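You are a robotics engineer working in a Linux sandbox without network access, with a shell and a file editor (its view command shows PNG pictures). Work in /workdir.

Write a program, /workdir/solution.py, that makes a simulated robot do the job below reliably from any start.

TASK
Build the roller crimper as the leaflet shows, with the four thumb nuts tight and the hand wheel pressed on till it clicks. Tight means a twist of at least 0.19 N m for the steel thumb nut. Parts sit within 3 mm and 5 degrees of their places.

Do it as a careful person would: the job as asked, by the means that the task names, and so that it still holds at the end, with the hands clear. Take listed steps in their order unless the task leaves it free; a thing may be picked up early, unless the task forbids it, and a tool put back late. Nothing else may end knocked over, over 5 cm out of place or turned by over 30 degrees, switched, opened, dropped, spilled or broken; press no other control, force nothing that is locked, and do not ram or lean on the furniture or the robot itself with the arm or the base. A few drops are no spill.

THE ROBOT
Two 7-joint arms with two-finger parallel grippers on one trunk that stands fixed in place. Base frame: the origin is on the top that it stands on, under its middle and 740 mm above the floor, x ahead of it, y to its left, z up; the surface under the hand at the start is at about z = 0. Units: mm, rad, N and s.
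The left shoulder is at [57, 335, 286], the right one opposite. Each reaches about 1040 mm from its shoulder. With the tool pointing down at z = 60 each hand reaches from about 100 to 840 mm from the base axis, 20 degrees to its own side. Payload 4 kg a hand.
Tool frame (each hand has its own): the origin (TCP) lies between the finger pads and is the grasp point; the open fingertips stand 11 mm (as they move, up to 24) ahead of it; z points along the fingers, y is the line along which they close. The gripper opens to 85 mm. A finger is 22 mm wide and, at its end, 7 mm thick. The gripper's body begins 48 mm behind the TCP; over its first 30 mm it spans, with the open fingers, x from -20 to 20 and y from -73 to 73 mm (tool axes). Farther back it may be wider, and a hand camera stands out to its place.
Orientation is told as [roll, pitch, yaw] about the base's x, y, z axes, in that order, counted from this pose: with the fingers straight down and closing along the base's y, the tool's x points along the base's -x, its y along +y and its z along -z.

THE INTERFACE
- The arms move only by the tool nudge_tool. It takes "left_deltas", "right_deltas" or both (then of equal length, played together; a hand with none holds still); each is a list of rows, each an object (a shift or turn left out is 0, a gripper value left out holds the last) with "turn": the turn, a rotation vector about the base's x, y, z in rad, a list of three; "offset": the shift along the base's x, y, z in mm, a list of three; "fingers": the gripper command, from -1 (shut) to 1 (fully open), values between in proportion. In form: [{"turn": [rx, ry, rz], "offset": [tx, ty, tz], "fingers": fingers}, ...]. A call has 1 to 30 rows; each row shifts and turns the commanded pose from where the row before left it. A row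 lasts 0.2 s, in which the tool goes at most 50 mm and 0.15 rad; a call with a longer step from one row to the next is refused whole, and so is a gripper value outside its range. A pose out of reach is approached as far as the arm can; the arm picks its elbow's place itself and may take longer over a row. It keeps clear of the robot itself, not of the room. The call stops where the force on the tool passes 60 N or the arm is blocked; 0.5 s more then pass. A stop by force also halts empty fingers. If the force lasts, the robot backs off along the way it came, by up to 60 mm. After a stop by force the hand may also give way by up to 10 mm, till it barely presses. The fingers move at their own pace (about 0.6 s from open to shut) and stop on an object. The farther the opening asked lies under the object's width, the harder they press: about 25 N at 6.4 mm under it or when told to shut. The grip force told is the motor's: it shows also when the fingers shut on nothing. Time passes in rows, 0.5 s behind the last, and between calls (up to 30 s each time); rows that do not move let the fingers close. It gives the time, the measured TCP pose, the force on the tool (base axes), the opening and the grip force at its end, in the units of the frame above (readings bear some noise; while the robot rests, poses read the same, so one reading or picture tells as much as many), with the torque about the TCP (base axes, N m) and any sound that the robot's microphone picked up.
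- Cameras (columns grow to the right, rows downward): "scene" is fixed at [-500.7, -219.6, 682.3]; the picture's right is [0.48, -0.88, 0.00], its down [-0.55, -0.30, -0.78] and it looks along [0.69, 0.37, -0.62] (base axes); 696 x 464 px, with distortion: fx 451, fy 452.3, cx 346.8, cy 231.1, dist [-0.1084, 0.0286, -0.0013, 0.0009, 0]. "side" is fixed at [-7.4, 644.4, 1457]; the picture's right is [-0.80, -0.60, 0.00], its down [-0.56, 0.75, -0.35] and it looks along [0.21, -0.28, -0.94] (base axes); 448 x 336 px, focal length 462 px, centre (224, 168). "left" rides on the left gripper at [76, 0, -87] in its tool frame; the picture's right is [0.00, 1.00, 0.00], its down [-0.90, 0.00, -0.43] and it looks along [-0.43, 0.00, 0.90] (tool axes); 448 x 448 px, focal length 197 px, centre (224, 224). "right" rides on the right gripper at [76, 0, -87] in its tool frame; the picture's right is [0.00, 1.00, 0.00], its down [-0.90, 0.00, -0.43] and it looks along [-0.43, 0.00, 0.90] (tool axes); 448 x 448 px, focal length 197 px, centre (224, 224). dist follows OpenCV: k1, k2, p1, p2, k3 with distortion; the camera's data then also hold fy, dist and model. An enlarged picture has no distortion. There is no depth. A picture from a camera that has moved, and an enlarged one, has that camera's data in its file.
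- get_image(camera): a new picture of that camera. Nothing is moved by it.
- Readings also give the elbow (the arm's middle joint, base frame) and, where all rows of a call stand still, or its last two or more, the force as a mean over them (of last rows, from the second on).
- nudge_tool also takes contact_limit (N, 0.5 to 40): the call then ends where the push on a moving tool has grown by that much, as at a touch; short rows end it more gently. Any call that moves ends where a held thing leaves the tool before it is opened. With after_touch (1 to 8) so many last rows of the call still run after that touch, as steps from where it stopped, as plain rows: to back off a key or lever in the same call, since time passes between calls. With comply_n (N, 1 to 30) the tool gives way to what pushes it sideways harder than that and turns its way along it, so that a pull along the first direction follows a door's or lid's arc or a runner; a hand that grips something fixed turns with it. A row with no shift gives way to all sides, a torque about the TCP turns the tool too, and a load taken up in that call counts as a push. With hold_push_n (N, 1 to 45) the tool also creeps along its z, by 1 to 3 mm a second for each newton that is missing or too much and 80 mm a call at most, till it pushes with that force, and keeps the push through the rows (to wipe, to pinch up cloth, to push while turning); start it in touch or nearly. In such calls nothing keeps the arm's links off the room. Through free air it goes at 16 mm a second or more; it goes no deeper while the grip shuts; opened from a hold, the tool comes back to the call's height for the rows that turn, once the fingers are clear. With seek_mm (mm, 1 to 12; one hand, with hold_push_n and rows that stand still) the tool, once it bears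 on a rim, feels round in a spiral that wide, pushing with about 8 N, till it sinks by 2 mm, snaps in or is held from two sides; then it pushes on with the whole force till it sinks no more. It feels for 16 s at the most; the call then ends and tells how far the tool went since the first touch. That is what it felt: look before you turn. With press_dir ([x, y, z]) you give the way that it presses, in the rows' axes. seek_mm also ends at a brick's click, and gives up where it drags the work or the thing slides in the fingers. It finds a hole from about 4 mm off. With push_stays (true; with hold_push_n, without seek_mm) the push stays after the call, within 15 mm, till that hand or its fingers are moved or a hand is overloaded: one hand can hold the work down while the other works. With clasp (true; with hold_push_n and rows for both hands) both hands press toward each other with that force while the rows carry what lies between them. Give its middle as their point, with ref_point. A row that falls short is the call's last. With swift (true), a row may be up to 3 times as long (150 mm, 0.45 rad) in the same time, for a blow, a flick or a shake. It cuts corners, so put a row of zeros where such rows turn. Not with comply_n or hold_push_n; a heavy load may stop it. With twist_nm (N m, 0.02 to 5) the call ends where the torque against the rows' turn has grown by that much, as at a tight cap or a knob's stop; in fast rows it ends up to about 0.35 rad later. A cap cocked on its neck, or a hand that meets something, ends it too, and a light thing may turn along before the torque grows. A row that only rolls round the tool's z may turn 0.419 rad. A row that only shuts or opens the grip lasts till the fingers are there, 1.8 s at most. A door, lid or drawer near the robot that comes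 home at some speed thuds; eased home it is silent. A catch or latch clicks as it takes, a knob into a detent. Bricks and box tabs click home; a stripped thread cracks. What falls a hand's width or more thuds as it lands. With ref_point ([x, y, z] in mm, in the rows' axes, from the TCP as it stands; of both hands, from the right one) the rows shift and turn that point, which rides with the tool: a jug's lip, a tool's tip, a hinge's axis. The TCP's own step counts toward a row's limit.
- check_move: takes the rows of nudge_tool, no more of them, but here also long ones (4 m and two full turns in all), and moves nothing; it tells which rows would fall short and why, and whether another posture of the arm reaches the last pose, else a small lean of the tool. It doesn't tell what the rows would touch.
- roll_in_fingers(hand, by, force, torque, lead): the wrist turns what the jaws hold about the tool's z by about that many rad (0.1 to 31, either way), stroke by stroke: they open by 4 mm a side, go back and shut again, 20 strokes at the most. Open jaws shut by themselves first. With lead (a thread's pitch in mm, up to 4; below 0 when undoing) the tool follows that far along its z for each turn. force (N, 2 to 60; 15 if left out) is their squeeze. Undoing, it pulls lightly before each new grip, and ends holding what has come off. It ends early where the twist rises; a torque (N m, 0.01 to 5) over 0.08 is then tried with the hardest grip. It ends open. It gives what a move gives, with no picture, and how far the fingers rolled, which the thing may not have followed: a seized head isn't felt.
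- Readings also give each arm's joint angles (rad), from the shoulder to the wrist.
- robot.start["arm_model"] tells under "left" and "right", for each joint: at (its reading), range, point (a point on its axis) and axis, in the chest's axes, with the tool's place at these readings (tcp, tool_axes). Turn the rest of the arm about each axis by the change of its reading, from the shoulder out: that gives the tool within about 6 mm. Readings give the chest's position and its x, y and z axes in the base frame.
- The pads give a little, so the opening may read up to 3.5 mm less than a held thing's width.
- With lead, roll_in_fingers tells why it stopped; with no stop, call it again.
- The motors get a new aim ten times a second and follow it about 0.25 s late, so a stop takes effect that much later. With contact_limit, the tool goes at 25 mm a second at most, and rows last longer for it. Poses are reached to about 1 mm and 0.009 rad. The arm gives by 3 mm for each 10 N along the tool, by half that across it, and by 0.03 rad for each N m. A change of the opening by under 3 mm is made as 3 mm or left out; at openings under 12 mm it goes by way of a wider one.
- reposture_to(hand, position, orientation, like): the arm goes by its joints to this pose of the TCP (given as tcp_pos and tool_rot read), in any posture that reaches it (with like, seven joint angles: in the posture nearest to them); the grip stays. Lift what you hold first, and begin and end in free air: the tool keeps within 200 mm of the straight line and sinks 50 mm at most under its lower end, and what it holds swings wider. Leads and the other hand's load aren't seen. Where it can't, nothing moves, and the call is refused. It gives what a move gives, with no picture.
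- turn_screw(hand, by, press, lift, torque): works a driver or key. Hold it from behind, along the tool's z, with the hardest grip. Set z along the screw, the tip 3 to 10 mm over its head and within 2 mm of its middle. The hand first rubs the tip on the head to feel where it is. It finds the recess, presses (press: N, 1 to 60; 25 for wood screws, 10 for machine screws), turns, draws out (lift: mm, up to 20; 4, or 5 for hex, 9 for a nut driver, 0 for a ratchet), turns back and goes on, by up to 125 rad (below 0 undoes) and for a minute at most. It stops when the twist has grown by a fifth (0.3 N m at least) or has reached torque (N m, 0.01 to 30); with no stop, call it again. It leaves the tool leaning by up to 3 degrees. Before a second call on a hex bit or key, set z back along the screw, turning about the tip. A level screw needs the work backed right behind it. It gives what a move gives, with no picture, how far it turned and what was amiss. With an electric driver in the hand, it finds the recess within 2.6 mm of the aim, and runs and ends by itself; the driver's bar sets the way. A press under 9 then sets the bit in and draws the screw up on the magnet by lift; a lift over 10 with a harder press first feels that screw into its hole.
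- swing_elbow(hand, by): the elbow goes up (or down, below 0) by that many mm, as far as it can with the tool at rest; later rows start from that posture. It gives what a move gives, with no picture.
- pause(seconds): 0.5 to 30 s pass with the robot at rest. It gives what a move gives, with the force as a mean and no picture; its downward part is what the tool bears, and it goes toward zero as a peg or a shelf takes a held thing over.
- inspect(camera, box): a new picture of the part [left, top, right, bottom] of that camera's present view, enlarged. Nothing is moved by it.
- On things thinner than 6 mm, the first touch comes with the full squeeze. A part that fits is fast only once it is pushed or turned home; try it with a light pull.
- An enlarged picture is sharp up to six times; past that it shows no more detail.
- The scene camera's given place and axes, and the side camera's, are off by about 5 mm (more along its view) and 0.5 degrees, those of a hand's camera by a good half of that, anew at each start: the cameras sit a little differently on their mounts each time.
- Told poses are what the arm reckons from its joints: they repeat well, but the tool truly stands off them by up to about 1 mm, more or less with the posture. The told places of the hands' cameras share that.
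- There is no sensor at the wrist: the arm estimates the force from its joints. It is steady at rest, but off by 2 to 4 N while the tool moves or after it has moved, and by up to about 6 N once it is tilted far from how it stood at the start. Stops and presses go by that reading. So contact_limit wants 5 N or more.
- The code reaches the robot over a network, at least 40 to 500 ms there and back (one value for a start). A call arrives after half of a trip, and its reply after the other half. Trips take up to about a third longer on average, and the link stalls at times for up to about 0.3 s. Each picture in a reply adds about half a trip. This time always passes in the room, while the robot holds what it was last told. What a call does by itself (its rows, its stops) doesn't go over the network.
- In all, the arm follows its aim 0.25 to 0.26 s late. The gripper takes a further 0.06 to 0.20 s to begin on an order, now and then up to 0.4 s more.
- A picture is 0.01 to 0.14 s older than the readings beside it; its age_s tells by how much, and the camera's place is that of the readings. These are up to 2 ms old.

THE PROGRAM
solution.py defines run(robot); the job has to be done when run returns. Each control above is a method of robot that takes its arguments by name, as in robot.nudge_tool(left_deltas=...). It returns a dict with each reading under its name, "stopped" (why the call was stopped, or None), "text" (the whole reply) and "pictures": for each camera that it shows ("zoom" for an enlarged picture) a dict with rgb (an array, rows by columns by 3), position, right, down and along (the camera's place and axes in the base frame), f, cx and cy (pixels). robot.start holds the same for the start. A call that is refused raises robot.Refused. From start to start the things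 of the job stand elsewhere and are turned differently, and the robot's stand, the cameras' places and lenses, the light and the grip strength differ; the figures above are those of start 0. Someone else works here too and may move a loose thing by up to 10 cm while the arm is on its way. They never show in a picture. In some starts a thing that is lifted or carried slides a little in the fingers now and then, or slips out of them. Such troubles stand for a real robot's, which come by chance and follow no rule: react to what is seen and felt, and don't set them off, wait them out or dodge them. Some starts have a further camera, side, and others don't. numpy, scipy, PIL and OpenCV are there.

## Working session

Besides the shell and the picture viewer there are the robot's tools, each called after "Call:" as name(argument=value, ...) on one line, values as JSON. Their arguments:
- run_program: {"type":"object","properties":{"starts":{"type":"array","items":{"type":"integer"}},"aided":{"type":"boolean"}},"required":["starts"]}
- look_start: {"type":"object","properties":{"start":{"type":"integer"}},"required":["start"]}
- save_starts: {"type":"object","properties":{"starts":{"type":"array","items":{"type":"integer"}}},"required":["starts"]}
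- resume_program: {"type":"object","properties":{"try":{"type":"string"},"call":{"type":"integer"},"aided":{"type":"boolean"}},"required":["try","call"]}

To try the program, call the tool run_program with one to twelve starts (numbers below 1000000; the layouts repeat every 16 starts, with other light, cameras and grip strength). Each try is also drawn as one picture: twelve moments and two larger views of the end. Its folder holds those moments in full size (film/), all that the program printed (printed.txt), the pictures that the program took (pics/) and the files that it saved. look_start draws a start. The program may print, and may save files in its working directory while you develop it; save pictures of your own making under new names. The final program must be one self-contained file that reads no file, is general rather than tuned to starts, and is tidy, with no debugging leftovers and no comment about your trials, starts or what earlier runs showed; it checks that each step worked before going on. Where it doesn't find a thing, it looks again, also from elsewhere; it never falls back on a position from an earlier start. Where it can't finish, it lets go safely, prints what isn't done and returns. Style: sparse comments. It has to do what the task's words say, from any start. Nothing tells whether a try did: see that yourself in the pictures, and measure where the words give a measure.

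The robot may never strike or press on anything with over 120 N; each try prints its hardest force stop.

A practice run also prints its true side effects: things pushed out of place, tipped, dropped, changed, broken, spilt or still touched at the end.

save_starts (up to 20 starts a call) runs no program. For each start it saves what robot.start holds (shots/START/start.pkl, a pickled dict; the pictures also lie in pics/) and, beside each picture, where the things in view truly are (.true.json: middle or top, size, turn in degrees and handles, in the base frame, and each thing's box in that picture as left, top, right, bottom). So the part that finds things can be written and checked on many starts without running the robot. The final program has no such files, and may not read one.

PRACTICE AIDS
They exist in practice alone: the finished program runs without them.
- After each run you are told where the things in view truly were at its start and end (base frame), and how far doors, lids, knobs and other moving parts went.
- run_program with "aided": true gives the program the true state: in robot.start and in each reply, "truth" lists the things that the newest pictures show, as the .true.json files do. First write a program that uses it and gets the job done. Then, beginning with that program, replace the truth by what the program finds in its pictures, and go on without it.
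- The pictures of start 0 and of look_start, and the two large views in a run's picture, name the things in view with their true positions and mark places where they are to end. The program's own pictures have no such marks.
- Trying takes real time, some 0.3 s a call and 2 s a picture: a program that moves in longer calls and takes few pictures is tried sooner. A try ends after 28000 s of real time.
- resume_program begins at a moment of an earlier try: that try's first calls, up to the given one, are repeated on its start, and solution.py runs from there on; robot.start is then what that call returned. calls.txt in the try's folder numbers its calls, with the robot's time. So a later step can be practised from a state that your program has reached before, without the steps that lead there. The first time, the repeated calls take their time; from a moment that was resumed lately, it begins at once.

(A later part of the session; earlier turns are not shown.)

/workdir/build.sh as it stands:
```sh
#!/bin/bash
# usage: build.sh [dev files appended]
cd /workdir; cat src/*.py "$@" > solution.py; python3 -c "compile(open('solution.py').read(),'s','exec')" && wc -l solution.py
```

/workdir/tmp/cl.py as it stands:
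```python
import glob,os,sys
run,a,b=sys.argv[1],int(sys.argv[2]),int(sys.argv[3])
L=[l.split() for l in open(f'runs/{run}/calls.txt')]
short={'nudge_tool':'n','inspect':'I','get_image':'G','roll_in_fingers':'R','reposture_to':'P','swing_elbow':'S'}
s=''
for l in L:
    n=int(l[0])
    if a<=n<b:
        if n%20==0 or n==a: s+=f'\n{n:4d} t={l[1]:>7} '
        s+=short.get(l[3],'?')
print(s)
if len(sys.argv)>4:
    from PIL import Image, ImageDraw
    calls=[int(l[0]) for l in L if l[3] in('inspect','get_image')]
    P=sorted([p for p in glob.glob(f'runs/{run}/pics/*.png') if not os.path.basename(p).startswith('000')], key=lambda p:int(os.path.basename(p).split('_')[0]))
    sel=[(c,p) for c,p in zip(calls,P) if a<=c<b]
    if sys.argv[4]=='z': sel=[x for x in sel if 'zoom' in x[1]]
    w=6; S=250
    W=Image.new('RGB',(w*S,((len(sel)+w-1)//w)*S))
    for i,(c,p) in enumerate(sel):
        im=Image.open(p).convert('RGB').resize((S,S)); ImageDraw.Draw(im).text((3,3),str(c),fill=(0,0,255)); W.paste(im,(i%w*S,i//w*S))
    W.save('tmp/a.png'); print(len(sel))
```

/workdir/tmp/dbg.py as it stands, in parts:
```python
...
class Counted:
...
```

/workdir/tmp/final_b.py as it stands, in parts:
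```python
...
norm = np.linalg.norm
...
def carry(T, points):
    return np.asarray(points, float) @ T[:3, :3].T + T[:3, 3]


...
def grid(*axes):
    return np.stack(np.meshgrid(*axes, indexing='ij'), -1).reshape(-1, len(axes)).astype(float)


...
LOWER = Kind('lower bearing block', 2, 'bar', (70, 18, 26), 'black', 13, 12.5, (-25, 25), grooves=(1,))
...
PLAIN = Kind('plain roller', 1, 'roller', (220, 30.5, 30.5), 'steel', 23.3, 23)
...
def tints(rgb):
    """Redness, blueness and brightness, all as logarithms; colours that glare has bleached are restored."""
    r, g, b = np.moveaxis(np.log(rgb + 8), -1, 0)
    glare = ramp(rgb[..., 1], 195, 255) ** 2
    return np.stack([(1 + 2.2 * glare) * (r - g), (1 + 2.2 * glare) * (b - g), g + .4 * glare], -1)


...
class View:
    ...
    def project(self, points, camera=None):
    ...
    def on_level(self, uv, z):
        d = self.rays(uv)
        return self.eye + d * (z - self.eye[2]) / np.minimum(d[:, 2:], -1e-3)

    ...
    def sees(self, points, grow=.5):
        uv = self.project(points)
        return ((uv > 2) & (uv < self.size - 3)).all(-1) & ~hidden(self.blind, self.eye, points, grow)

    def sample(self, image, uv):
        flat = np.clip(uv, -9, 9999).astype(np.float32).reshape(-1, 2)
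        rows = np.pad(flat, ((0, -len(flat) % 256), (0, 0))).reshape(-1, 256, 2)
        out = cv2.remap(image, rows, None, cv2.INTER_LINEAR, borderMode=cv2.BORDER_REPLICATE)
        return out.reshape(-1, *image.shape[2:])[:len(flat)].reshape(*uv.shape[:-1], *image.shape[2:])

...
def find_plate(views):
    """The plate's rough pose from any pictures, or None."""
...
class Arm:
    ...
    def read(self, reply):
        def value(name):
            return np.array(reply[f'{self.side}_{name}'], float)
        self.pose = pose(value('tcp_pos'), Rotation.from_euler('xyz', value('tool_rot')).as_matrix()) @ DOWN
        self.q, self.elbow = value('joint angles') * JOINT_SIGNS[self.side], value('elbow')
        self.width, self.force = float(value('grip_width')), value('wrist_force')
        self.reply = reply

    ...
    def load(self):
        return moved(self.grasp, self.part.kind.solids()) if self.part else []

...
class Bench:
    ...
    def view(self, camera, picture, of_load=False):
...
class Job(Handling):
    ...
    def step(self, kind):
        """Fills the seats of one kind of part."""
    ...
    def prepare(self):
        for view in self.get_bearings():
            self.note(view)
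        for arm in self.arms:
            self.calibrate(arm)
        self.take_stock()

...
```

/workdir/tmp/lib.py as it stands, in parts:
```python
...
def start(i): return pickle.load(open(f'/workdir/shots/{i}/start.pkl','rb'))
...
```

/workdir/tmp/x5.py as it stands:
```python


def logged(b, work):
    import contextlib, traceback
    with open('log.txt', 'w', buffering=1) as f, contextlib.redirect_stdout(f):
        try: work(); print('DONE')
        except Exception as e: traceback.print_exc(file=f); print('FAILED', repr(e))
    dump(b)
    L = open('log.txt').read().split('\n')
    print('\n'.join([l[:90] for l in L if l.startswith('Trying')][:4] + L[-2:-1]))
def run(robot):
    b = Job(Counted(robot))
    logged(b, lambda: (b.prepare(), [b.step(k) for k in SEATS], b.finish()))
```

View /workdir/tmp/a.png

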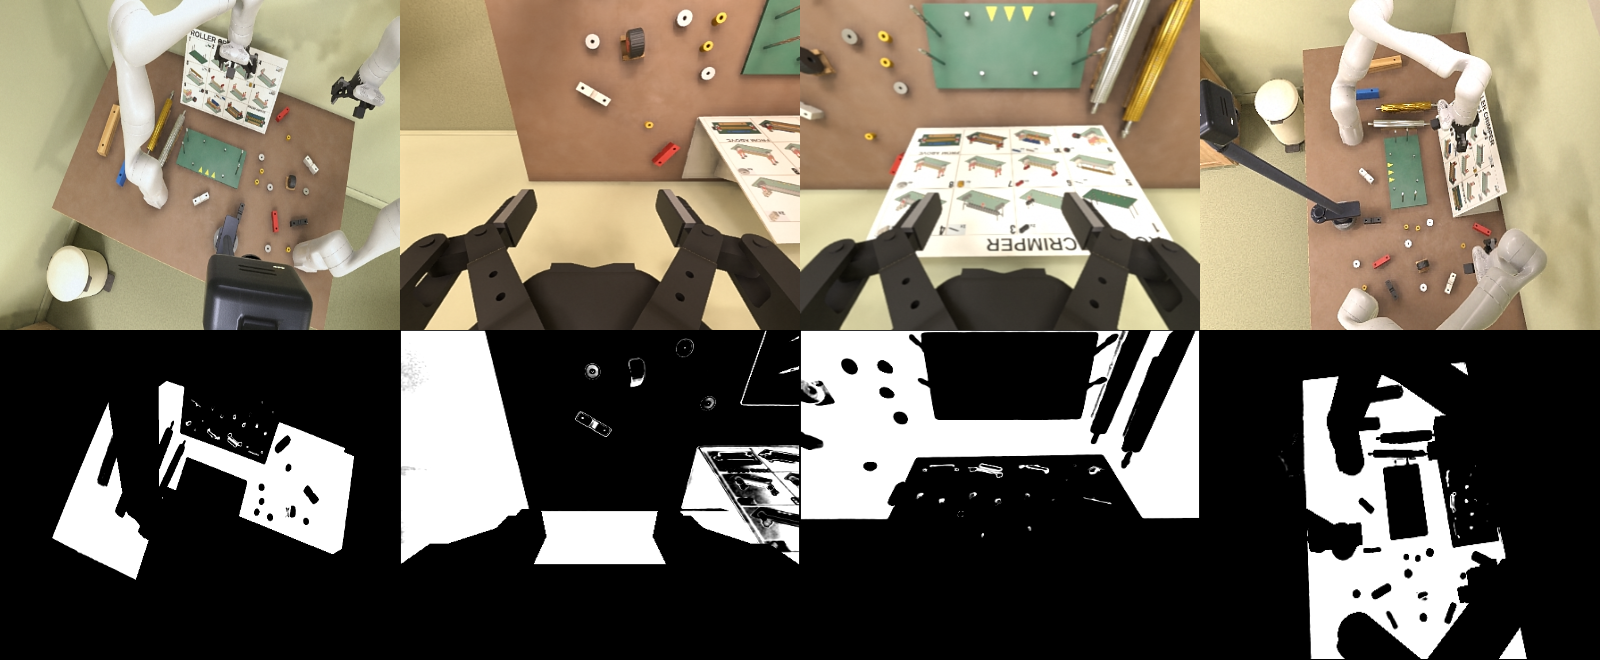

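```bash
cd /workdir && cat > tmp/t26.py <<'EOF'
import pickle, sys, types, glob
src = open('tmp/final_b.py').read()
m = types.ModuleType('m'); sys.modules['m'] = m; exec(src, m.__dict__); globals().update(m.__dict__)
np.set_printoptions(suppress=True, precision=2, linewidth=170)
def new_tint(view):
    uv = grid(*[np.arange(1, n, 3) for n in view.size])
    points = view.on_level(uv, 0)
    t = tints(view.sample(view.rgb, uv))
    near = (norm(points, axis=1) < 750) & (points[:, 0] > 0) & (view.sample(view.clear, uv) > .5)
    t = t[near] if near.sum() > 200 else t
    middle = np.percentile(t[:, 0], 80)
    for _ in range(3):
        tint = np.median(t[np.abs(t[:, 0] - middle) < .07], 0)
        middle = tint[0]
    return tint, near.sum(), (np.abs(t[:, 0] - middle) < .07).mean()
rows = []
for n in sorted(int(p.split('/')[1]) for p in glob.glob('shots/*')):
    st = pickle.load(open(f'shots/{n}/start.pkl','rb'))
    class R: start = st; Refused = Exception
    b = Job(R())
    views = [b.view(c, p) for c, p in st['pictures'].items()]
    plate = find_plate(views)
    pts = carry(plate, grid(np.arange(-590, 591, 10), np.arange(-390, 150, 10), [0]))
    for c, v in zip(st['pictures'], views):
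        ok = v.sees(pts)
        true = np.median(tints(v.sample(v.rgb, v.project(pts[ok]))), 0)
        t, k, share = new_tint(v)
        rows.append(np.r_[true, v.table - true, t - true, k, share])
        if np.abs((v.table - true)[:2]).max() > .03 or np.abs((t - true)[:2]).max() > .03 or share < .45: print(n, c, ok.sum(), rows[-1])
rows = np.array(rows); print(rows.min(0)); print(rows.max(0)); print(rows.mean(0)); print(rows.std(0))
EOF
python3 tmp/t26.py
```

```text
7 left 1005 [    0.2     -0.25     4.74     0.02    -0.03    -0.15     0.02    -0.02    -0.14 10951.       0.45]
8 left 1390 [    0.22    -0.23     4.81     0.02    -0.02    -0.11     0.02    -0.03    -0.11 14190.       0.46]
24 left 486 [    0.23    -0.18     4.8      0.       0.       0.02     0.01    -0.02    -0.11 11494.       0.43]
32 left 2964 [   0.29   -0.25    4.85   -0.12   -0.      0.08   -0.01    0.01    0.1  7208.      0.73]
211 right 1121 [    0.29    -0.26     4.93    -0.14    -0.03     0.06     0.01    -0.01    -0.04 11439.       0.6 ]
[   0.14   -0.32    4.64   -0.14   -0.03   -0.17   -0.01   -0.03   -0.17 2266.      0.43]
[    0.29    -0.13     5.17     0.02     0.01     0.08     0.02     0.03     0.12 14450.       0.85]
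[   0.21   -0.22    4.89    0.     -0.01   -0.04    0.01   -0.01   -0.04 9864.31    0.67]
[   0.03    0.04    0.11    0.02    0.01    0.04    0.      0.01    0.05 3395.74    0.08]
```

```bash
cd /workdir && python3 tmp/cl.py 046_start208 330 490; python3 tmp/cl.py 046_start206 20 200 z
```

```text
 330 t=  855.8 RnnInnnnnn
 340 t=  877.9 nIInnnnRnRnRnRnRnRnR
 360 t= 1093.7 nRnnnInnnnnnnIInnnnR
 380 t= 1181.8 nRnRnRnRnRnRnRnnnnIn
 400 t= 1390.3 GnSGnGnGGnGInGnGInGn
 420 t= 1419.6 GnGnGGnGInGnGInGnGnG
 440 t= 1450.0 nGInnnGInGInnInnnnnn
 460 t= 1531.2 nnnnnnnnnnnnnnnnnnnn
 480 t= 1623.2 nnnnn

  20 t=   64.6 GnGnnInnnnnnnIInnnnn
  40 t=  100.4 nInInnnnnnnIInnnnInn
  60 t=  136.2 InnInnnnnnnnIInnnnnn
  80 t=  183.6 nnnnnnnnnnnnnnnnnnnn
 100 t=  273.5 nnIInnnnnnnnnnnnInIn
 120 t=  309.1 nnnnnnnIInnnnInInnnn
 140 t=  343.0 nnnnIInnnnnnnnnnnnnn
 160 t=  411.5 nnnnnnnnnnnnnnnnnnnn
 180 t=  501.0 nnIInnnnnnnnnnnnnnnn
24
```

View /workdir/runs/046_start208/film.png

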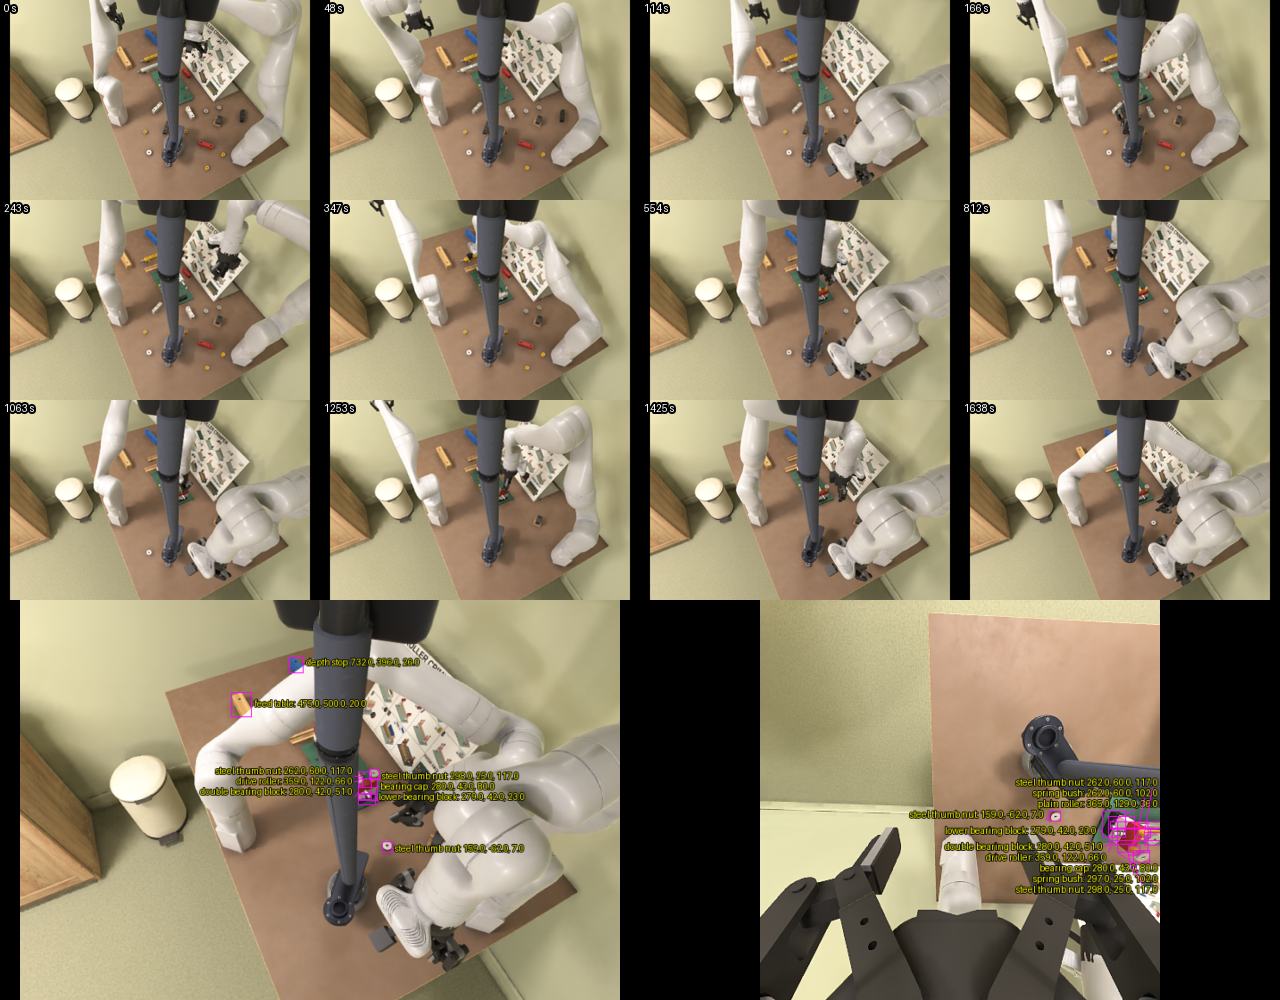

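```bash
cd /workdir && sed -n 444,466p runs/046_start208/calls.txt | tr '\n' ';'; cat > solution.py <<'EOF'
def run(robot):
    print(robot.start['text'][:1800])
EOF
```

```text
444 1459.1 s nudge_tool;445 1465.1 s nudge_tool;446 1465.1 s get_image;447 1465.2 s inspect;448 1469.7 s nudge_tool;449 1469.8 s get_image;450 1469.9 s inspect;451 1500.7 s nudge_tool;452 1505.5 s nudge_tool;453 1505.5 s inspect;454 1506.6 s nudge_tool;455 1510.5 s nudge_tool;456 1512.2 s nudge_tool;457 1512.9 s nudge_tool;458 1514.5 s nudge_tool;459 1523.9 s nudge_tool;460 1531.2 s nudge_tool;461 1535.6 s nudge_tool;462 1540.3 s nudge_tool;463 1544.8 s nudge_tool;464 1549.5 s nudge_tool;465 1553.9 s nudge_tool;466 1558.6 s nudge_tool;
```

Call:
resume_program(try="046_start208", call=456)

```text
start 208: the program ran to its end; ended at 1512 s after 0 calls; force stops 0; side effects: crimp nut0 is still touched; picture: runs/048_start208/film.png
truly, at the start (base frame, mm): lower bearing block middle [84.0, 67.0, 13.0], turned 91.0 degrees; lower bearing block middle [289.0, -310.0, 13.0], turned -86.0 degrees; plain roller middle [482.0, 266.0, 23.0], turned -135.0 degrees; double bearing block middle [210.0, -29.0, 15.0], turned -49.0 degrees; double bearing block middle [181.0, 153.0, 15.0], turned 70.0 degrees; drive roller middle [585.0, 280.0, 23.0], turned -133.0 degrees; bearing cap middle [484.0, 67.0, 14.0], turned 143.0 degrees; bearing cap middle [56.0, -150.0, 14.0], turned -1.0 degrees; spring bush middle [22.0, 163.0, 8.0], turned -7.0 degrees; spring bush middle [37.0, -245.0, 8.0], turned 126.0 degrees; spring bush middle [-53.0, -183.0, 8.0], turned -48.0 degrees; spring bush middle [95.0, -37.0, 8.0], turned -28.0 degrees; feed table middle [475.0, 500.0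, 20.0], turned -133.0 degrees; depth stop middle [732.0, 396.0, 26.0], turned 54.0 degrees; steel thumb nut middle [-96.0, 0.0, 7.0], turned -41.0 degrees; steel thumb nut middle [-72.0, 105.0, 7.0], turned -161.0 degrees
truly, at the end (base frame, mm): lower bearing block middle [452.0, 216.0, 23.0], turned -135.0 degrees; lower bearing block middle [279.0, 42.0, 23.0], turned 45.0 degrees; plain roller middle [365.0, 129.0, 36.0], turned -45.0 degrees; double bearing block middle [280.0, 42.0, 51.0], turned 45.0 degrees; double bearing block middle [452.0, 216.0, 51.0], turned 45.0 degrees; drive roller middle [359.0, 122.0, 66.0], turned 135.0 degrees; bearing cap middle [280.0, 43.0, 80.0], turned -135.0 degrees; bearing cap middle [452.0, 215.0, 80.0], turned 45.0 degrees; feed table middle [475.0, 500.0, 20.0], turned -133.0 degrees; depth stop middle [732.0, 396.0, 26.0], turned 54.0 degrees; steel thumb nut middle [-96.0, 2.0, 7.0], turned -42.0 degrees; steel thumb nut middle [298.0, 25.0, 117.0], turned 176.0 degrees; steel thumb nut middle [434.0, 233.0, 117.0], turned -128.0 degrees; steel thumb nut middle [262.0, 60.0, 117.0], turned -130.0 degrees; hand wheel middle [210.0, -186.0, 30.0], turned -94.0 degrees; wheel rest middle [210.0, -186.0, 6.0], turned -7.0 degrees
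time_s: 1512.2
left_tcp_pos: [-106.1, 1.1, 26.7]
left_tool_rot: [0.005, -0.799, -0.002]
left_wrist_force: [0.9, 0.5, 1.0]
left_mean force: [0.85, 0.51, 1.21]
left_ft_torque: [0.07, -0.05, -0.2]
left_grip_width: 24.4
left_grip_force: 33.6
left_joint angles: [2.304, 1.012, -0.215, 1.62, 0.654, 1.314, 0.223]
left_elbow: [-174.1, 60.9, 510.0]
right_tcp_pos: [-40.4, -146.4, 185.9]
right_tool_rot: [-0.002, -0.349, -3.138]
right_wrist_force: [0.6, 0.2, 0.4]
right_mean force: [0.52, 0.11, 0.37]
right_ft_torque: [-0.07, -0.03, 0.07]
right_grip_width: 85.1
right_grip_force: 0.2
right_joint angles: [1.759, -0.084, 0.211, 2.468, -0.463, 0.819, -1.216]
right_elbow: [71.8, -362.1, 705.2]
left joints allow a turn about the tool's z of: [0.175, -4.363]
chest position: [-0.1, 0.0, 285.9]
chest axes: [[1.0, 0.0, 0.0], [0.0, 1.0, 0.0], [0.0, 0.0, 1.0]]
```

```bash
cd /workdir && cat > solution.py <<'EOF'
def run(robot):
    print('\n'.join(l for l in robot.start['text'].split('\n') if not l.startswith('chest') and 'force' not in l and 'torque' not in l or l.startswith('stopped')))
EOF
```

```text
(no output)
```

Call:
resume_program(try="046_start208", call=459)

```text
start 208: the program ran to its end; ended at 1524 s after 0 calls; force stops 0; side effects: crimp nut0 is still touched; picture: runs/049_start208/film.png
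truly, at the start (base frame, mm): lower bearing block middle [84.0, 67.0, 13.0], turned 91.0 degrees; lower bearing block middle [289.0, -310.0, 13.0], turned -86.0 degrees; plain roller middle [482.0, 266.0, 23.0], turned -135.0 degrees; double bearing block middle [210.0, -29.0, 15.0], turned -49.0 degrees; double bearing block middle [181.0, 153.0, 15.0], turned 70.0 degrees; drive roller middle [585.0, 280.0, 23.0], turned -133.0 degrees; bearing cap middle [484.0, 67.0, 14.0], turned 143.0 degrees; bearing cap middle [56.0, -150.0, 14.0], turned -1.0 degrees; spring bush middle [22.0, 163.0, 8.0], turned -7.0 degrees; spring bush middle [37.0, -245.0, 8.0], turned 126.0 degrees; spring bush middle [-53.0, -183.0, 8.0], turned -48.0 degrees; spring bush middle [95.0, -37.0, 8.0], turned -28.0 degrees; feed table middle [475.0, 500.0, 20.0], turned -133.0 degrees; depth stop middle [732.0, 396.0, 26.0], turned 54.0 degrees; steel thumb nut middle [-96.0, 0.0, 7.0], turned -41.0 degrees; steel thumb nut middle [-72.0, 105.0, 7.0], turned -161.0 degrees
truly, at the end (base frame, mm): lower bearing block middle [452.0, 216.0, 23.0], turned -135.0 degrees; lower bearing block middle [279.0, 42.0, 23.0], turned 45.0 degrees; plain roller middle [365.0, 129.0, 36.0], turned -45.0 degrees; double bearing block middle [280.0, 42.0, 51.0], turned 45.0 degrees; double bearing block middle [452.0, 216.0, 51.0], turned 45.0 degrees; drive roller middle [359.0, 122.0, 66.0], turned 135.0 degrees; bearing cap middle [280.0, 43.0, 80.0], turned -135.0 degrees; bearing cap middle [452.0, 215.0, 80.0], turned 45.0 degrees; spring bush middle [297.0, 25.0, 102.0], turned 37.0 degrees; spring bush middle [262.0, 60.0, 102.0], turned -63.0 degrees; feed table middle [475.0, 500.0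, 20.0], turned -133.0 degrees; depth stop middle [732.0, 396.0, 26.0], turned 54.0 degrees; steel thumb nut middle [-180.0, 1.0, 88.0], turned -42.0 degrees; steel thumb nut middle [298.0, 25.0, 117.0], turned 176.0 degrees; steel thumb nut middle [434.0, 233.0, 117.0], turned -128.0 degrees; steel thumb nut middle [262.0, 60.0, 117.0], turned -130.0 degrees
time_s: 1523.9
left_tcp_pos: [-190.2, 1.0, 107.8]
left_tool_rot: [0.005, -0.797, -0.002]
left_grip_width: 24.4
left_joint angles: [2.391, 0.967, -0.262, 1.344, 0.571, 1.621, 0.312]
left_elbow: [-189.1, 89.9, 525.9]
right_tcp_pos: [-145.8, -141.3, 340.2]
right_tool_rot: [0.002, 0.0, -0.743]
right_grip_width: 85.1
right_joint angles: [2.283, -0.068, -0.105, 1.817, -0.005, 1.393, 0.012]
right_elbow: [82.9, -348.9, 705.9]
right joints allow a turn about the tool's z of: [2.967, -2.967]
```

Call:
resume_program(try="046_start208", call=460)

```text
start 208: the program ran to its end; ended at 1531 s after 0 calls; force stops 0; side effects: crimp nut0 is still touched; picture: runs/050_start208/film.png
truly, at the start (base frame, mm): lower bearing block middle [84.0, 67.0, 13.0], turned 91.0 degrees; lower bearing block middle [289.0, -310.0, 13.0], turned -86.0 degrees; plain roller middle [482.0, 266.0, 23.0], turned -135.0 degrees; double bearing block middle [210.0, -29.0, 15.0], turned -49.0 degrees; double bearing block middle [181.0, 153.0, 15.0], turned 70.0 degrees; drive roller middle [585.0, 280.0, 23.0], turned -133.0 degrees; bearing cap middle [484.0, 67.0, 14.0], turned 143.0 degrees; bearing cap middle [56.0, -150.0, 14.0], turned -1.0 degrees; spring bush middle [22.0, 163.0, 8.0], turned -7.0 degrees; spring bush middle [37.0, -245.0, 8.0], turned 126.0 degrees; spring bush middle [-53.0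, -183.0, 8.0], turned -48.0 degrees; spring bush middle [95.0, -37.0, 8.0], turned -28.0 degrees; feed table middle [475.0, 500.0, 20.0], turned -133.0 degrees; depth stop middle [732.0, 396.0, 26.0], turned 54.0 degrees; steel thumb nut middle [-96.0, 0.0, 7.0], turned -41.0 degrees; steel thumb nut middle [-72.0, 105.0, 7.0], turned -161.0 degrees
truly, at the end (base frame, mm): lower bearing block middle [452.0, 216.0, 23.0], turned -135.0 degrees; lower bearing block middle [279.0, 42.0, 23.0], turned 45.0 degrees; plain roller middle [365.0, 129.0, 36.0], turned -45.0 degrees; double bearing block middle [280.0, 42.0, 51.0], turned 45.0 degrees; double bearing block middle [452.0, 216.0, 51.0], turned 45.0 degrees; drive roller middle [359.0, 122.0, 66.0], turned 135.0 degrees; bearing cap middle [280.0, 43.0, 80.0], turned -135.0 degrees; bearing cap middle [452.0, 215.0, 80.0], turned 45.0 degrees; spring bush middle [297.0, 25.0, 102.0], turned 37.0 degrees; spring bush middle [262.0, 60.0, 102.0], turned -63.0 degrees; feed table middle [475.0, 500.0, 20.0], turned -133.0 degrees; depth stop middle [732.0, 396.0, 26.0], turned 54.0 degrees; steel thumb nut middle [160.0, -60.0, 176.0], turned 49.0 degrees; steel thumb nut middle [298.0, 25.0, 117.0], turned 176.0 degrees; steel thumb nut middle [434.0, 233.0, 117.0], turned -128.0 degrees; steel thumb nut middle [262.0, 60.0, 117.0], turned -130.0 degrees
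time_s: 1531.2
left_tcp_pos: [160.1, -65.8, 197.5]
left_tool_rot: [-0.017, -0.569, 1.613]
left_grip_width: 24.4
left_joint angles: [1.454, 0.75, 0.124, 1.265, 0.035, 1.686, 0.188]
left_elbow: [98.9, 44.9, 592.9]
left hand out of reach, approached as far as the arm can: row 29 (row 29: the arm would meet the other arm; short by 17.0 mm and 0.052 rad)
right_tcp_pos: [-145.8, -141.2, 340.0]
right_tool_rot: [0.002, -0.002, -0.745]
right_grip_width: 85.1
right_joint angles: [2.281, -0.068, -0.105, 1.817, -0.007, 1.393, 0.012]
right_elbow: [82.9, -348.9, 705.9]
left joints allow a turn about the tool's z of: [3.665, -2.618]
```

Call:
resume_program(try="046_start208", call=462)

```text
start 208: the program ran to its end; ended at 1540 s after 0 calls; force stops 0; side effects: crimp nut0 is still touched; picture: runs/051_start208/film.png
truly, at the start (base frame, mm): lower bearing block middle [84.0, 67.0, 13.0], turned 91.0 degrees; lower bearing block middle [289.0, -310.0, 13.0], turned -86.0 degrees; plain roller middle [482.0, 266.0, 23.0], turned -135.0 degrees; double bearing block middle [210.0, -29.0, 15.0], turned -49.0 degrees; double bearing block middle [181.0, 153.0, 15.0], turned 70.0 degrees; drive roller middle [585.0, 280.0, 23.0], turned -133.0 degrees; bearing cap middle [484.0, 67.0, 14.0], turned 143.0 degrees; bearing cap middle [56.0, -150.0, 14.0], turned -1.0 degrees; spring bush middle [22.0, 163.0, 8.0], turned -7.0 degrees; spring bush middle [37.0, -245.0, 8.0], turned 126.0 degrees; spring bush middle [-53.0, -183.0, 8.0], turned -48.0 degrees; spring bush middle [95.0, -37.0, 8.0], turned -28.0 degrees; feed table middle [475.0, 500.0, 20.0], turned -133.0 degrees; depth stop middle [732.0, 396.0, 26.0], turned 54.0 degrees; steel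 thumb nut middle [-96.0, 0.0, 7.0], turned -41.0 degrees; steel thumb nut middle [-72.0, 105.0, 7.0], turned -161.0 degrees
truly, at the end (base frame, mm): lower bearing block middle [452.0, 216.0, 23.0], turned -135.0 degrees; lower bearing block middle [279.0, 42.0, 23.0], turned 45.0 degrees; plain roller middle [365.0, 129.0, 36.0], turned -45.0 degrees; double bearing block middle [280.0, 42.0, 51.0], turned 45.0 degrees; double bearing block middle [452.0, 216.0, 51.0], turned 45.0 degrees; drive roller middle [359.0, 122.0, 66.0], turned 135.0 degrees; bearing cap middle [280.0, 43.0, 80.0], turned -135.0 degrees; bearing cap middle [452.0, 215.0, 80.0], turned 45.0 degrees; spring bush middle [297.0, 25.0, 102.0], turned 37.0 degrees; spring bush middle [262.0, 60.0, 102.0], turned -63.0 degrees; feed table middle [475.0, 500.0, 20.0], turned -133.0 degrees; depth stop middle [732.0, 396.0, 26.0], turned 54.0 degrees; steel thumb nut middle [160.0, -59.0, 176.0], turned 49.0 degrees; steel thumb nut middle [298.0, 25.0, 117.0], turned 176.0 degrees; steel thumb nut middle [434.0, 233.0, 117.0], turned -128.0 degrees; steel thumb nut middle [262.0, 60.0, 117.0], turned -130.0 degrees
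time_s: 1540.3
left_tcp_pos: [160.2, -65.6, 197.7]
left_tool_rot: [-0.019, -0.567, 1.613]
left_grip_width: 24.4
left_joint angles: [1.456, 0.75, 0.124, 1.267, 0.035, 1.684, 0.187]
left_elbow: [98.9, 44.9, 592.9]
left hand out of reach, approached as far as the arm can: row 1 (row 1: the arm would meet the other arm; short by 41.0 mm and 0.122 rad)
right_tcp_pos: [-145.7, -141.2, 340.1]
right_tool_rot: [0.002, -0.002, -0.745]
right_grip_width: 85.1
right_joint angles: [2.281, -0.068, -0.105, 1.817, -0.007, 1.393, 0.012]
right_elbow: [82.9, -348.9, 705.9]
left joints allow a turn about the tool's z of: [3.665, -2.618]
```

```bash
cd /workdir && python3 tmp/cl.py 046_start206 56 150 z; sed -n 60,112p runs/046_start206/calls.txt | awk '{printf "%s %s %s; ", $1,$2,substr($4,1,4)}'
```

```text
  56 t=  129.3 nInn
  60 t=  136.2 InnInnnnnnnnIInnnnnn
  80 t=  183.6 nnnnnnnnnnnnnnnnnnnn
 100 t=  273.5 nnIInnnnnnnnnnnnInIn
 120 t=  309.1 nnnnnnnIInnnnInInnnn
 140 t=  343.0 nnnnIInnnn
15
60 136.2 insp; 61 137.4 nudg; 62 138.8 nudg; 63 139.0 insp; 64 140.4 nudg; 65 144.7 nudg; 66 145.9 nudg; 67 147.2 nudg; 68 149.1 nudg; 69 151.6 nudg; 70 155.5 nudg; 71 157.6 nudg; 72 157.8 insp; 73 158.2 insp; 74 159.4 nudg; 75 161.1 nudg; 76 162.5 nudg; 77 179.8 nudg; 78 180.9 nudg; 79 181.8 nudg; 80 183.6 nudg; 81 185.1 nudg; 82 202.4 nudg; 83 203.4 nudg; 84 204.3 nudg; 85 206.0 nudg; 86 207.4 nudg; 87 224.5 nudg; 88 225.6 nudg; 89 226.5 nudg; 90 228.3 nudg; 91 229.7 nudg; 92 247.0 nudg; 93 248.1 nudg; 94 249.0 nudg; 95 250.8 nudg; 96 252.2 nudg; 97 269.5 nudg; 98 270.6 nudg; 99 272.3 nudg; 100 273.5 nudg; 101 275.6 nudg; 102 275.8 insp; 103 276.2 insp; 104 277.4 nudg; 105 279.2 nudg; 106 280.5 nudg; 107 287.8 nudg; 108 289.3 nudg; 109 291.0 nudg; 110 292.3 nudg; 111 295.2 nudg; 112 296.9 nudg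; 
```

View /workdir/tmp/a.png

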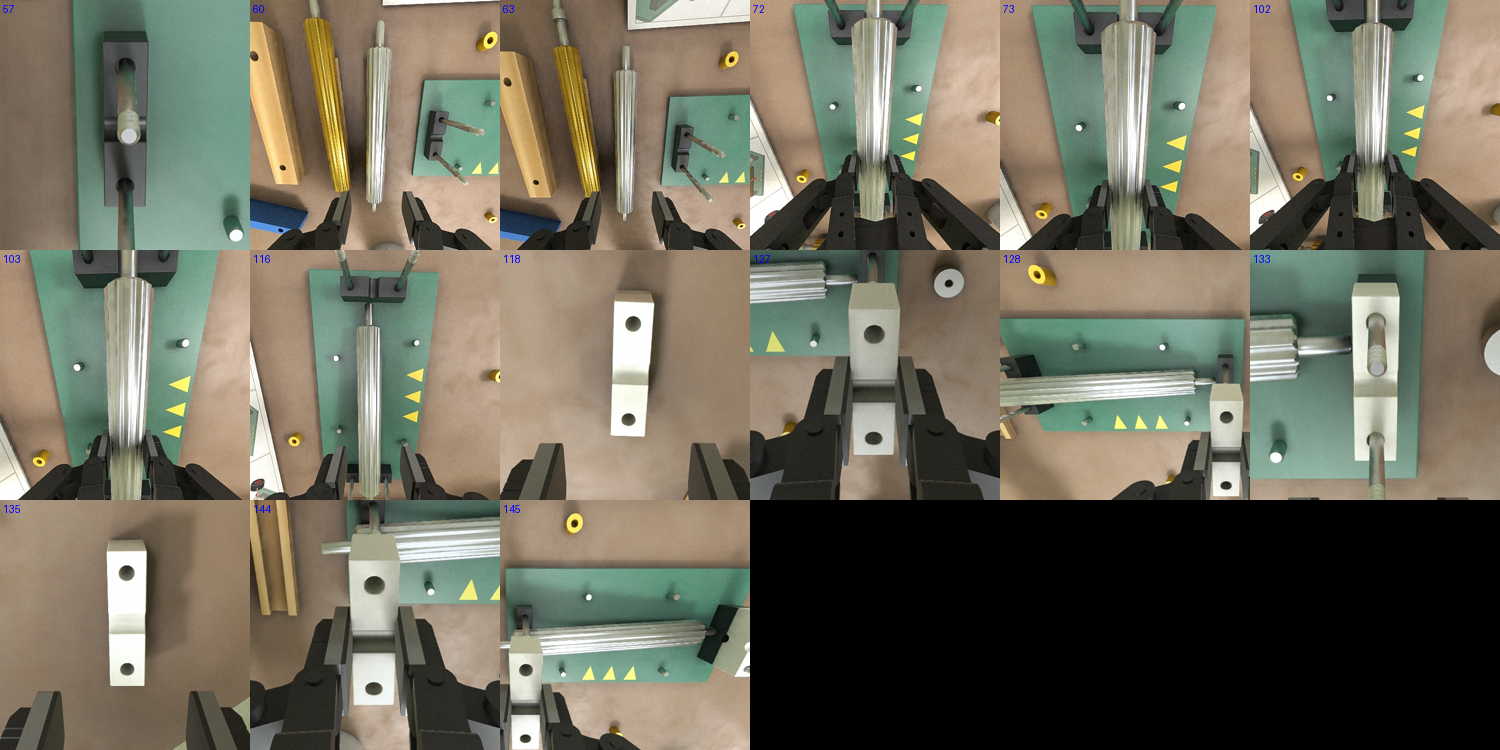

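```bash
cd /workdir && cat > tmp/x7.py <<'EOF'
def run(robot):
    b = Job(Counted(robot))
    logged(b, lambda: (b.prepare(), [b.step(k) for k in (LOWER, PLAIN)]))
EOF
./build.sh tmp/dbg.py tmp/x5.py tmp/x7.py
```

```text
2247 solution.py
```

Call:
run_program(starts=[206])

```text
start 206: the program ran to its end; ended at 176 s after 85 calls; force stops 0; side effects: none; picture: runs/052_start206/film.png
truly, at the start (base frame, mm): lower bearing block middle [478.0, -264.0, 13.0], turned 94.0 degrees; lower bearing block middle [240.0, 184.0, 13.0], turned 102.0 degrees; plain roller middle [362.0, 361.0, 23.0], turned -91.0 degrees; double bearing block middle [399.0, -373.0, 15.0], turned 138.0 degrees; double bearing block middle [430.0, -200.0, 15.0], turned -81.0 degrees; drive roller middle [397.0, 425.0, 23.0], turned -88.0 degrees; bearing cap middle [533.0, -182.0, 14.0], turned -141.0 degrees; bearing cap middle [80.0, -220.0, 14.0], turned -2.0 degrees; spring bush middle [490.0, -91.0, 8.0], turned 90.0 degrees; spring bush middle [194.0, 119.0, 8.0], turned -30.0 degrees; spring bush middle [484.0, 222.0, 8.0], turned -18.0 degrees; spring bush middle [373.0, -112.0, 8.0], turned 121.0 degrees; feed table middle [394.0, 504.0, 20.0], turned -2.0 degrees; depth stop middle [219.0, 583.0, 26.0], turned 72.0 degrees; steel thumb nut middle [367.0, -38.0, 7.0], turned 104.0 degrees; steel thumb nut middle [316.0, -113.0, 7.0], turned 41.0 degrees
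truly, at the end (base frame, mm): lower bearing block middle [368.0, 273.0, 23.0], turned 90.0 degrees; lower bearing block middle [369.0, 27.0, 23.0], turned 90.0 degrees; plain roller middle [368.0, 150.0, 36.0], turned -180.0 degrees; double bearing block middle [399.0, -373.0, 15.0], turned 138.0 degrees; double bearing block middle [430.0, -200.0, 15.0], turned -81.0 degrees; drive roller middle [397.0, 425.0, 23.0], turned -88.0 degrees; bearing cap middle [533.0, -182.0, 14.0], turned -141.0 degrees; bearing cap middle [80.0, -220.0, 14.0], turned -2.0 degrees; spring bush middle [490.0, -91.0, 8.0], turned 90.0 degrees; spring bush middle [194.0, 119.0, 8.0], turned -30.0 degrees; spring bush middle [484.0, 222.0, 8.0], turned -18.0 degrees; spring bush middle [373.0, -112.0, 8.0], turned 121.0 degrees; feed table middle [394.0, 504.0, 20.0], turned -2.0 degrees; depth stop middle [219.0, 583.0, 26.0], turned 72.0 degrees; steel thumb nut middle [367.0, -38.0, 7.0], turned 104.0 degrees; steel thumb nut middle [316.0, -113.0, 7.0], turned 41.0 degrees
Trying again: the lower bearing block slipped out of the fingers.
DONE
```

```bash
cd /workdir && grep -A16 '## plain' runs/052_start206/log.txt | cut -c1-200; cat > solution.py <<'EOF'
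def run(robot):
    s = robot.start
    print(s['time_s'], s['left_tcp_pos'], s['left_tool_rot'], s['left_grip_width'], s['left_wrist_force'], s['stopped'])
EOF
```

```text
## plain roller call 59 t 128.9
plan plain roller left [338. 364.  23.] 0.65 0.0 44.6 lift True [ 0.  0. 16.]
   fitted 14 0.66 0.92 [23.16 -2.31 -0.  ]
plan plain roller left [362. 362.  23.] 0.44 0.0 44.6 lift True [ 0.  0. 16.]
   fitted 15 0.72 0.93 [ 0.31  0.16 -0.  ]
   shut 147.2 err [-0.3 -0.6  0.8] [-0. -3.  2.] z 39.9 F [ 0.7 -0.4  0.6] w 29.2  
   in hand 16 0.83 [-1.18 -0.15  0.93] [ 0.    3.05 -3.55]
   slid 17 0.77 [-4.05  0.84 -7.01] [ 0.03 13.23 -4.21]
   plate 18 0.98 [-0.23  0.49] [-1.77]
   STOP 162.3 err [0. 0. 0.] [ 0. -0. -0.] z 52.1 F [ 0.   0.8 -2.6] w 29.2 stopped in row 6 (left hand): the force on the tool changed by as much as was asked; the commanded pose now li 
   insert 0.0 0.0 left [0.36 1.14 0.43] 162.3 err [0. 0. 0.] [ 0. -0. -0.] z 52.1 F [ 0.   0.8 -2.6] w 29.2 stopped in row 6 (left hand): the force on the tool changed by as much as was asked; the com
   STOP 165.7 err [0. 0. 0.] [ 0. -0.  0.] z 55.0 F [-0.7  0.6 -4.1] w 29.2 stopped in row 6 (left hand): the force on the tool changed by as much as was asked; the commanded pose now li 
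     end 1.4 165.7 err [0. 0. 0.] [ 0. -0.  0.] z 55.0 F [-0.7  0.6 -4.1] w 29.2 stopped in row 6 (left hand): the force on the tool changed by as much as was asked; the commanded pose now li 
   STOP 169.7 err [0. 0. 0.] [ 0. -0.  0.] z 55.4 F [-0.7 -0.9 -4.4] w 29.2 stopped in row 10 (left hand): the force on the tool changed by as much as was asked; the commanded pose now l 
     end -4.1 169.7 err [0. 0. 0.] [ 0. -0.  0.] z 55.4 F [-0.7 -0.9 -4.4] w 29.2 stopped in row 10 (left hand): the force on the tool changed by as much as was asked; the commanded pose now l 
     middle 0.2 173.1 err [ 0.2 -0.1  1. ] [ 0.  0. -2.] z 52.1 F [-0.5  1.  -0.3] w 29.2  
   confirm 19 0.68 [ 0.1   0.33 -1.3 ] [-0.01 -2.39 -7.57]
```

Call:
resume_program(try="046_start206", call=67)

```text
start 206: the program ran to its end; ended at 147 s after 0 calls; force stops 0; side effects: crimp plain is still touched; picture: runs/053_start206/film.png
truly, at the start (base frame, mm): lower bearing block middle [478.0, -264.0, 13.0], turned 94.0 degrees; lower bearing block middle [240.0, 184.0, 13.0], turned 102.0 degrees; plain roller middle [362.0, 361.0, 23.0], turned -91.0 degrees; double bearing block middle [399.0, -373.0, 15.0], turned 138.0 degrees; double bearing block middle [430.0, -200.0, 15.0], turned -81.0 degrees; drive roller middle [397.0, 425.0, 23.0], turned -88.0 degrees; bearing cap middle [533.0, -182.0, 14.0], turned -141.0 degrees; bearing cap middle [80.0, -220.0, 14.0], turned -2.0 degrees; spring bush middle [490.0, -91.0, 8.0], turned 90.0 degrees; spring bush middle [194.0, 119.0, 8.0], turned -30.0 degrees; spring bush middle [484.0, 222.0, 8.0], turned -18.0 degrees; spring bush middle [373.0, -112.0, 8.0], turned 121.0 degrees; feed table middle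 [394.0, 504.0, 20.0], turned -2.0 degrees; depth stop middle [219.0, 583.0, 26.0], turned 72.0 degrees; steel thumb nut middle [367.0, -38.0, 7.0], turned 104.0 degrees; steel thumb nut middle [316.0, -113.0, 7.0], turned 41.0 degrees
truly, at the end (base frame, mm): lower bearing block middle [369.0, 272.0, 23.0], turned 90.0 degrees; lower bearing block middle [368.0, 28.0, 23.0], turned 90.0 degrees; plain roller middle [362.0, 361.0, 36.0], turned -91.0 degrees; double bearing block middle [399.0, -373.0, 15.0], turned 138.0 degrees; double bearing block middle [430.0, -200.0, 15.0], turned -81.0 degrees; drive roller middle [397.0, 425.0, 23.0], turned -88.0 degrees; bearing cap middle [533.0, -182.0, 14.0], turned -141.0 degrees; bearing cap middle [80.0, -220.0, 14.0], turned -2.0 degrees; spring bush middle [490.0, -91.0, 8.0], turned 90.0 degrees; spring bush middle [194.0, 119.0, 8.0], turned -30.0 degrees; spring bush middle [484.0, 222.0, 8.0], turned -18.0 degrees; spring bush middle [373.0, -112.0, 8.0], turned 121.0 degrees; feed table middle [394.0, 504.0, 20.0], turned -2.0 degrees; depth stop middle [219.0, 583.0, 26.0], turned 72.0 degrees; steel thumb nut middle [367.0, -38.0, 7.0], turned 104.0 degrees; steel thumb nut middle [316.0, -113.0, 7.0], turned 41.0 degrees
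147.2 [361.3, 361.6, 51.1] [0.002, 0.005, 3.117] 29.2 [-1.4, 0.9, -3.3] None
```

Call:
resume_program(try="046_start206", call=71)

```text
start 206: the program ran to its end; ended at 158 s after 0 calls; force stops 0; side effects: crimp plain is still touched; picture: runs/054_start206/film.png
truly, at the start (base frame, mm): lower bearing block middle [478.0, -264.0, 13.0], turned 94.0 degrees; lower bearing block middle [240.0, 184.0, 13.0], turned 102.0 degrees; plain roller middle [362.0, 361.0, 23.0], turned -91.0 degrees; double bearing block middle [399.0, -373.0, 15.0], turned 138.0 degrees; double bearing block middle [430.0, -200.0, 15.0], turned -81.0 degrees; drive roller middle [397.0, 425.0, 23.0], turned -88.0 degrees; bearing cap middle [533.0, -182.0, 14.0], turned -141.0 degrees; bearing cap middle [80.0, -220.0, 14.0], turned -2.0 degrees; spring bush middle [490.0, -91.0, 8.0], turned 90.0 degrees; spring bush middle [194.0, 119.0, 8.0], turned -30.0 degrees; spring bush middle [484.0, 222.0, 8.0], turned -18.0 degrees; spring bush middle [373.0, -112.0, 8.0], turned 121.0 degrees; feed table middle [394.0, 504.0, 20.0], turned -2.0 degrees; depth stop middle [219.0, 583.0, 26.0], turned 72.0 degrees; steel thumb nut middle [367.0, -38.0, 7.0], turned 104.0 degrees; steel thumb nut middle [316.0, -113.0, 7.0], turned 41.0 degrees
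truly, at the end (base frame, mm): lower bearing block middle [369.0, 272.0, 23.0], turned 90.0 degrees; lower bearing block middle [368.0, 28.0, 23.0], turned 90.0 degrees; plain roller middle [366.0, 149.0, 63.0], turned -180.0 degrees; double bearing block middle [399.0, -373.0, 15.0], turned 138.0 degrees; double bearing block middle [430.0, -200.0, 15.0], turned -81.0 degrees; drive roller middle [397.0, 425.0, 23.0], turned -88.0 degrees; bearing cap middle [533.0, -182.0, 14.0], turned -141.0 degrees; bearing cap middle [80.0, -220.0, 14.0], turned -2.0 degrees; spring bush middle [490.0, -91.0, 8.0], turned 90.0 degrees; spring bush middle [194.0, 119.0, 8.0], turned -30.0 degrees; spring bush middle [484.0, 222.0, 8.0], turned -18.0 degrees; spring bush middle [373.0, -112.0, 8.0], turned 121.0 degrees; feed table middle [394.0, 504.0, 20.0], turned -2.0 degrees; depth stop middle [219.0, 583.0, 26.0], turned 72.0 degrees; steel thumb nut middle [367.0, -38.0, 7.0], turned 104.0 degrees; steel thumb nut middle [316.0, -113.0, 7.0], turned 41.0 degrees
157.6 [366.8, 150.2, 78.2] [0.002, 0.007, 1.571] 29.2 [-0.2, -0.2, -3.5] None
```

Call:
resume_program(try="046_start206", call=75)

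```text
start 206: the program ran to its end; ended at 161 s after 0 calls; force stops 0; side effects: crimp plain is still touched; picture: runs/055_start206/film.png
truly, at the start (base frame, mm): lower bearing block middle [478.0, -264.0, 13.0], turned 94.0 degrees; lower bearing block middle [240.0, 184.0, 13.0], turned 102.0 degrees; plain roller middle [362.0, 361.0, 23.0], turned -91.0 degrees; double bearing block middle [399.0, -373.0, 15.0], turned 138.0 degrees; double bearing block middle [430.0, -200.0, 15.0], turned -81.0 degrees; drive roller middle [397.0, 425.0, 23.0], turned -88.0 degrees; bearing cap middle [533.0, -182.0, 14.0], turned -141.0 degrees; bearing cap middle [80.0, -220.0, 14.0], turned -2.0 degrees; spring bush middle [490.0, -91.0, 8.0], turned 90.0 degrees; spring bush middle [194.0, 119.0, 8.0], turned -30.0 degrees; spring bush middle [484.0, 222.0, 8.0], turned -18.0 degrees; spring bush middle [373.0, -112.0, 8.0], turned 121.0 degrees; feed table middle [394.0, 504.0, 20.0], turned -2.0 degrees; depth stop middle [219.0, 583.0, 26.0], turned 72.0 degrees; steel thumb nut middle [367.0, -38.0, 7.0], turned 104.0 degrees; steel thumb nut middle [316.0, -113.0, 7.0], turned 41.0 degrees
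truly, at the end (base frame, mm): lower bearing block middle [368.0, 273.0, 23.0], turned 90.0 degrees; lower bearing block middle [368.0, 29.0, 23.0], turned 90.0 degrees; plain roller middle [368.0, 161.0, 43.0], turned 180.0 degrees; double bearing block middle [399.0, -373.0, 15.0], turned 138.0 degrees; double bearing block middle [430.0, -200.0, 15.0], turned -81.0 degrees; drive roller middle [397.0, 425.0, 23.0], turned -88.0 degrees; bearing cap middle [533.0, -182.0, 14.0], turned -141.0 degrees; bearing cap middle [80.0, -220.0, 14.0], turned -2.0 degrees; spring bush middle [490.0, -91.0, 8.0], turned 90.0 degrees; spring bush middle [194.0, 119.0, 8.0], turned -30.0 degrees; spring bush middle [484.0, 222.0, 8.0], turned -18.0 degrees; spring bush middle [373.0, -112.0, 8.0], turned 121.0 degrees; feed table middle [394.0, 504.0, 20.0], turned -2.0 degrees; depth stop middle [219.0, 583.0, 26.0], turned 72.0 degrees; steel thumb nut middle [367.0, -38.0, 7.0], turned 104.0 degrees; steel thumb nut middle [316.0, -113.0, 7.0], turned 41.0 degrees
161.1 [368.7, 162.0, 58.6] [-0.003, 0.023, 1.569] 29.2 [-0.6, 0.5, -2.7] stopped in row 5 (left hand): the force on the tool changed by as much as was asked; the commanded pose now lies on the row's line, as far along as the tool got
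```

Call:
resume_program(try="046_start206", call=101)

```text
start 206: the program ran to its end; ended at 276 s after 0 calls; force stops 0; side effects: crimp plain is still touched; picture: runs/056_start206/film.png
truly, at the start (base frame, mm): lower bearing block middle [478.0, -264.0, 13.0], turned 94.0 degrees; lower bearing block middle [240.0, 184.0, 13.0], turned 102.0 degrees; plain roller middle [362.0, 361.0, 23.0], turned -91.0 degrees; double bearing block middle [399.0, -373.0, 15.0], turned 138.0 degrees; double bearing block middle [430.0, -200.0, 15.0], turned -81.0 degrees; drive roller middle [397.0, 425.0, 23.0], turned -88.0 degrees; bearing cap middle [533.0, -182.0, 14.0], turned -141.0 degrees; bearing cap middle [80.0, -220.0, 14.0], turned -2.0 degrees; spring bush middle [490.0, -91.0, 8.0], turned 90.0 degrees; spring bush middle [194.0, 119.0, 8.0], turned -30.0 degrees; spring bush middle [484.0, 222.0, 8.0], turned -18.0 degrees; spring bush middle [373.0, -112.0, 8.0], turned 121.0 degrees; feed table middle [394.0, 504.0, 20.0], turned -2.0 degrees; depth stop middle [219.0, 583.0, 26.0], turned 72.0 degrees; steel thumb nut middle [367.0, -38.0, 7.0], turned 104.0 degrees; steel thumb nut middle [316.0, -113.0, 7.0], turned 41.0 degrees
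truly, at the end (base frame, mm): lower bearing block middle [367.0, 272.0, 23.0], turned 89.0 degrees; lower bearing block middle [367.0, 28.0, 23.0], turned 91.0 degrees; plain roller middle [367.0, 161.0, 59.0], turned 179.0 degrees; double bearing block middle [399.0, -373.0, 15.0], turned 138.0 degrees; double bearing block middle [430.0, -200.0, 15.0], turned -81.0 degrees; drive roller middle [397.0, 425.0, 23.0], turned -88.0 degrees; bearing cap middle [533.0, -182.0, 14.0], turned -141.0 degrees; bearing cap middle [80.0, -220.0, 14.0], turned -2.0 degrees; spring bush middle [490.0, -91.0, 8.0], turned 90.0 degrees; spring bush middle [194.0, 119.0, 8.0], turned -30.0 degrees; spring bush middle [484.0, 222.0, 8.0], turned -18.0 degrees; spring bush middle [373.0, -112.0, 8.0], turned 121.0 degrees; feed table middle [394.0, 504.0, 20.0], turned -2.0 degrees; depth stop middle [219.0, 583.0, 26.0], turned 72.0 degrees; steel thumb nut middle [367.0, -38.0, 7.0], turned 104.0 degrees; steel thumb nut middle [316.0, -113.0, 7.0], turned 41.0 degrees
275.6 [367.3, 161.8, 74.0] [0.0, 0.024, 1.564] 29.2 [-0.2, 0.9, -4.0] None
```

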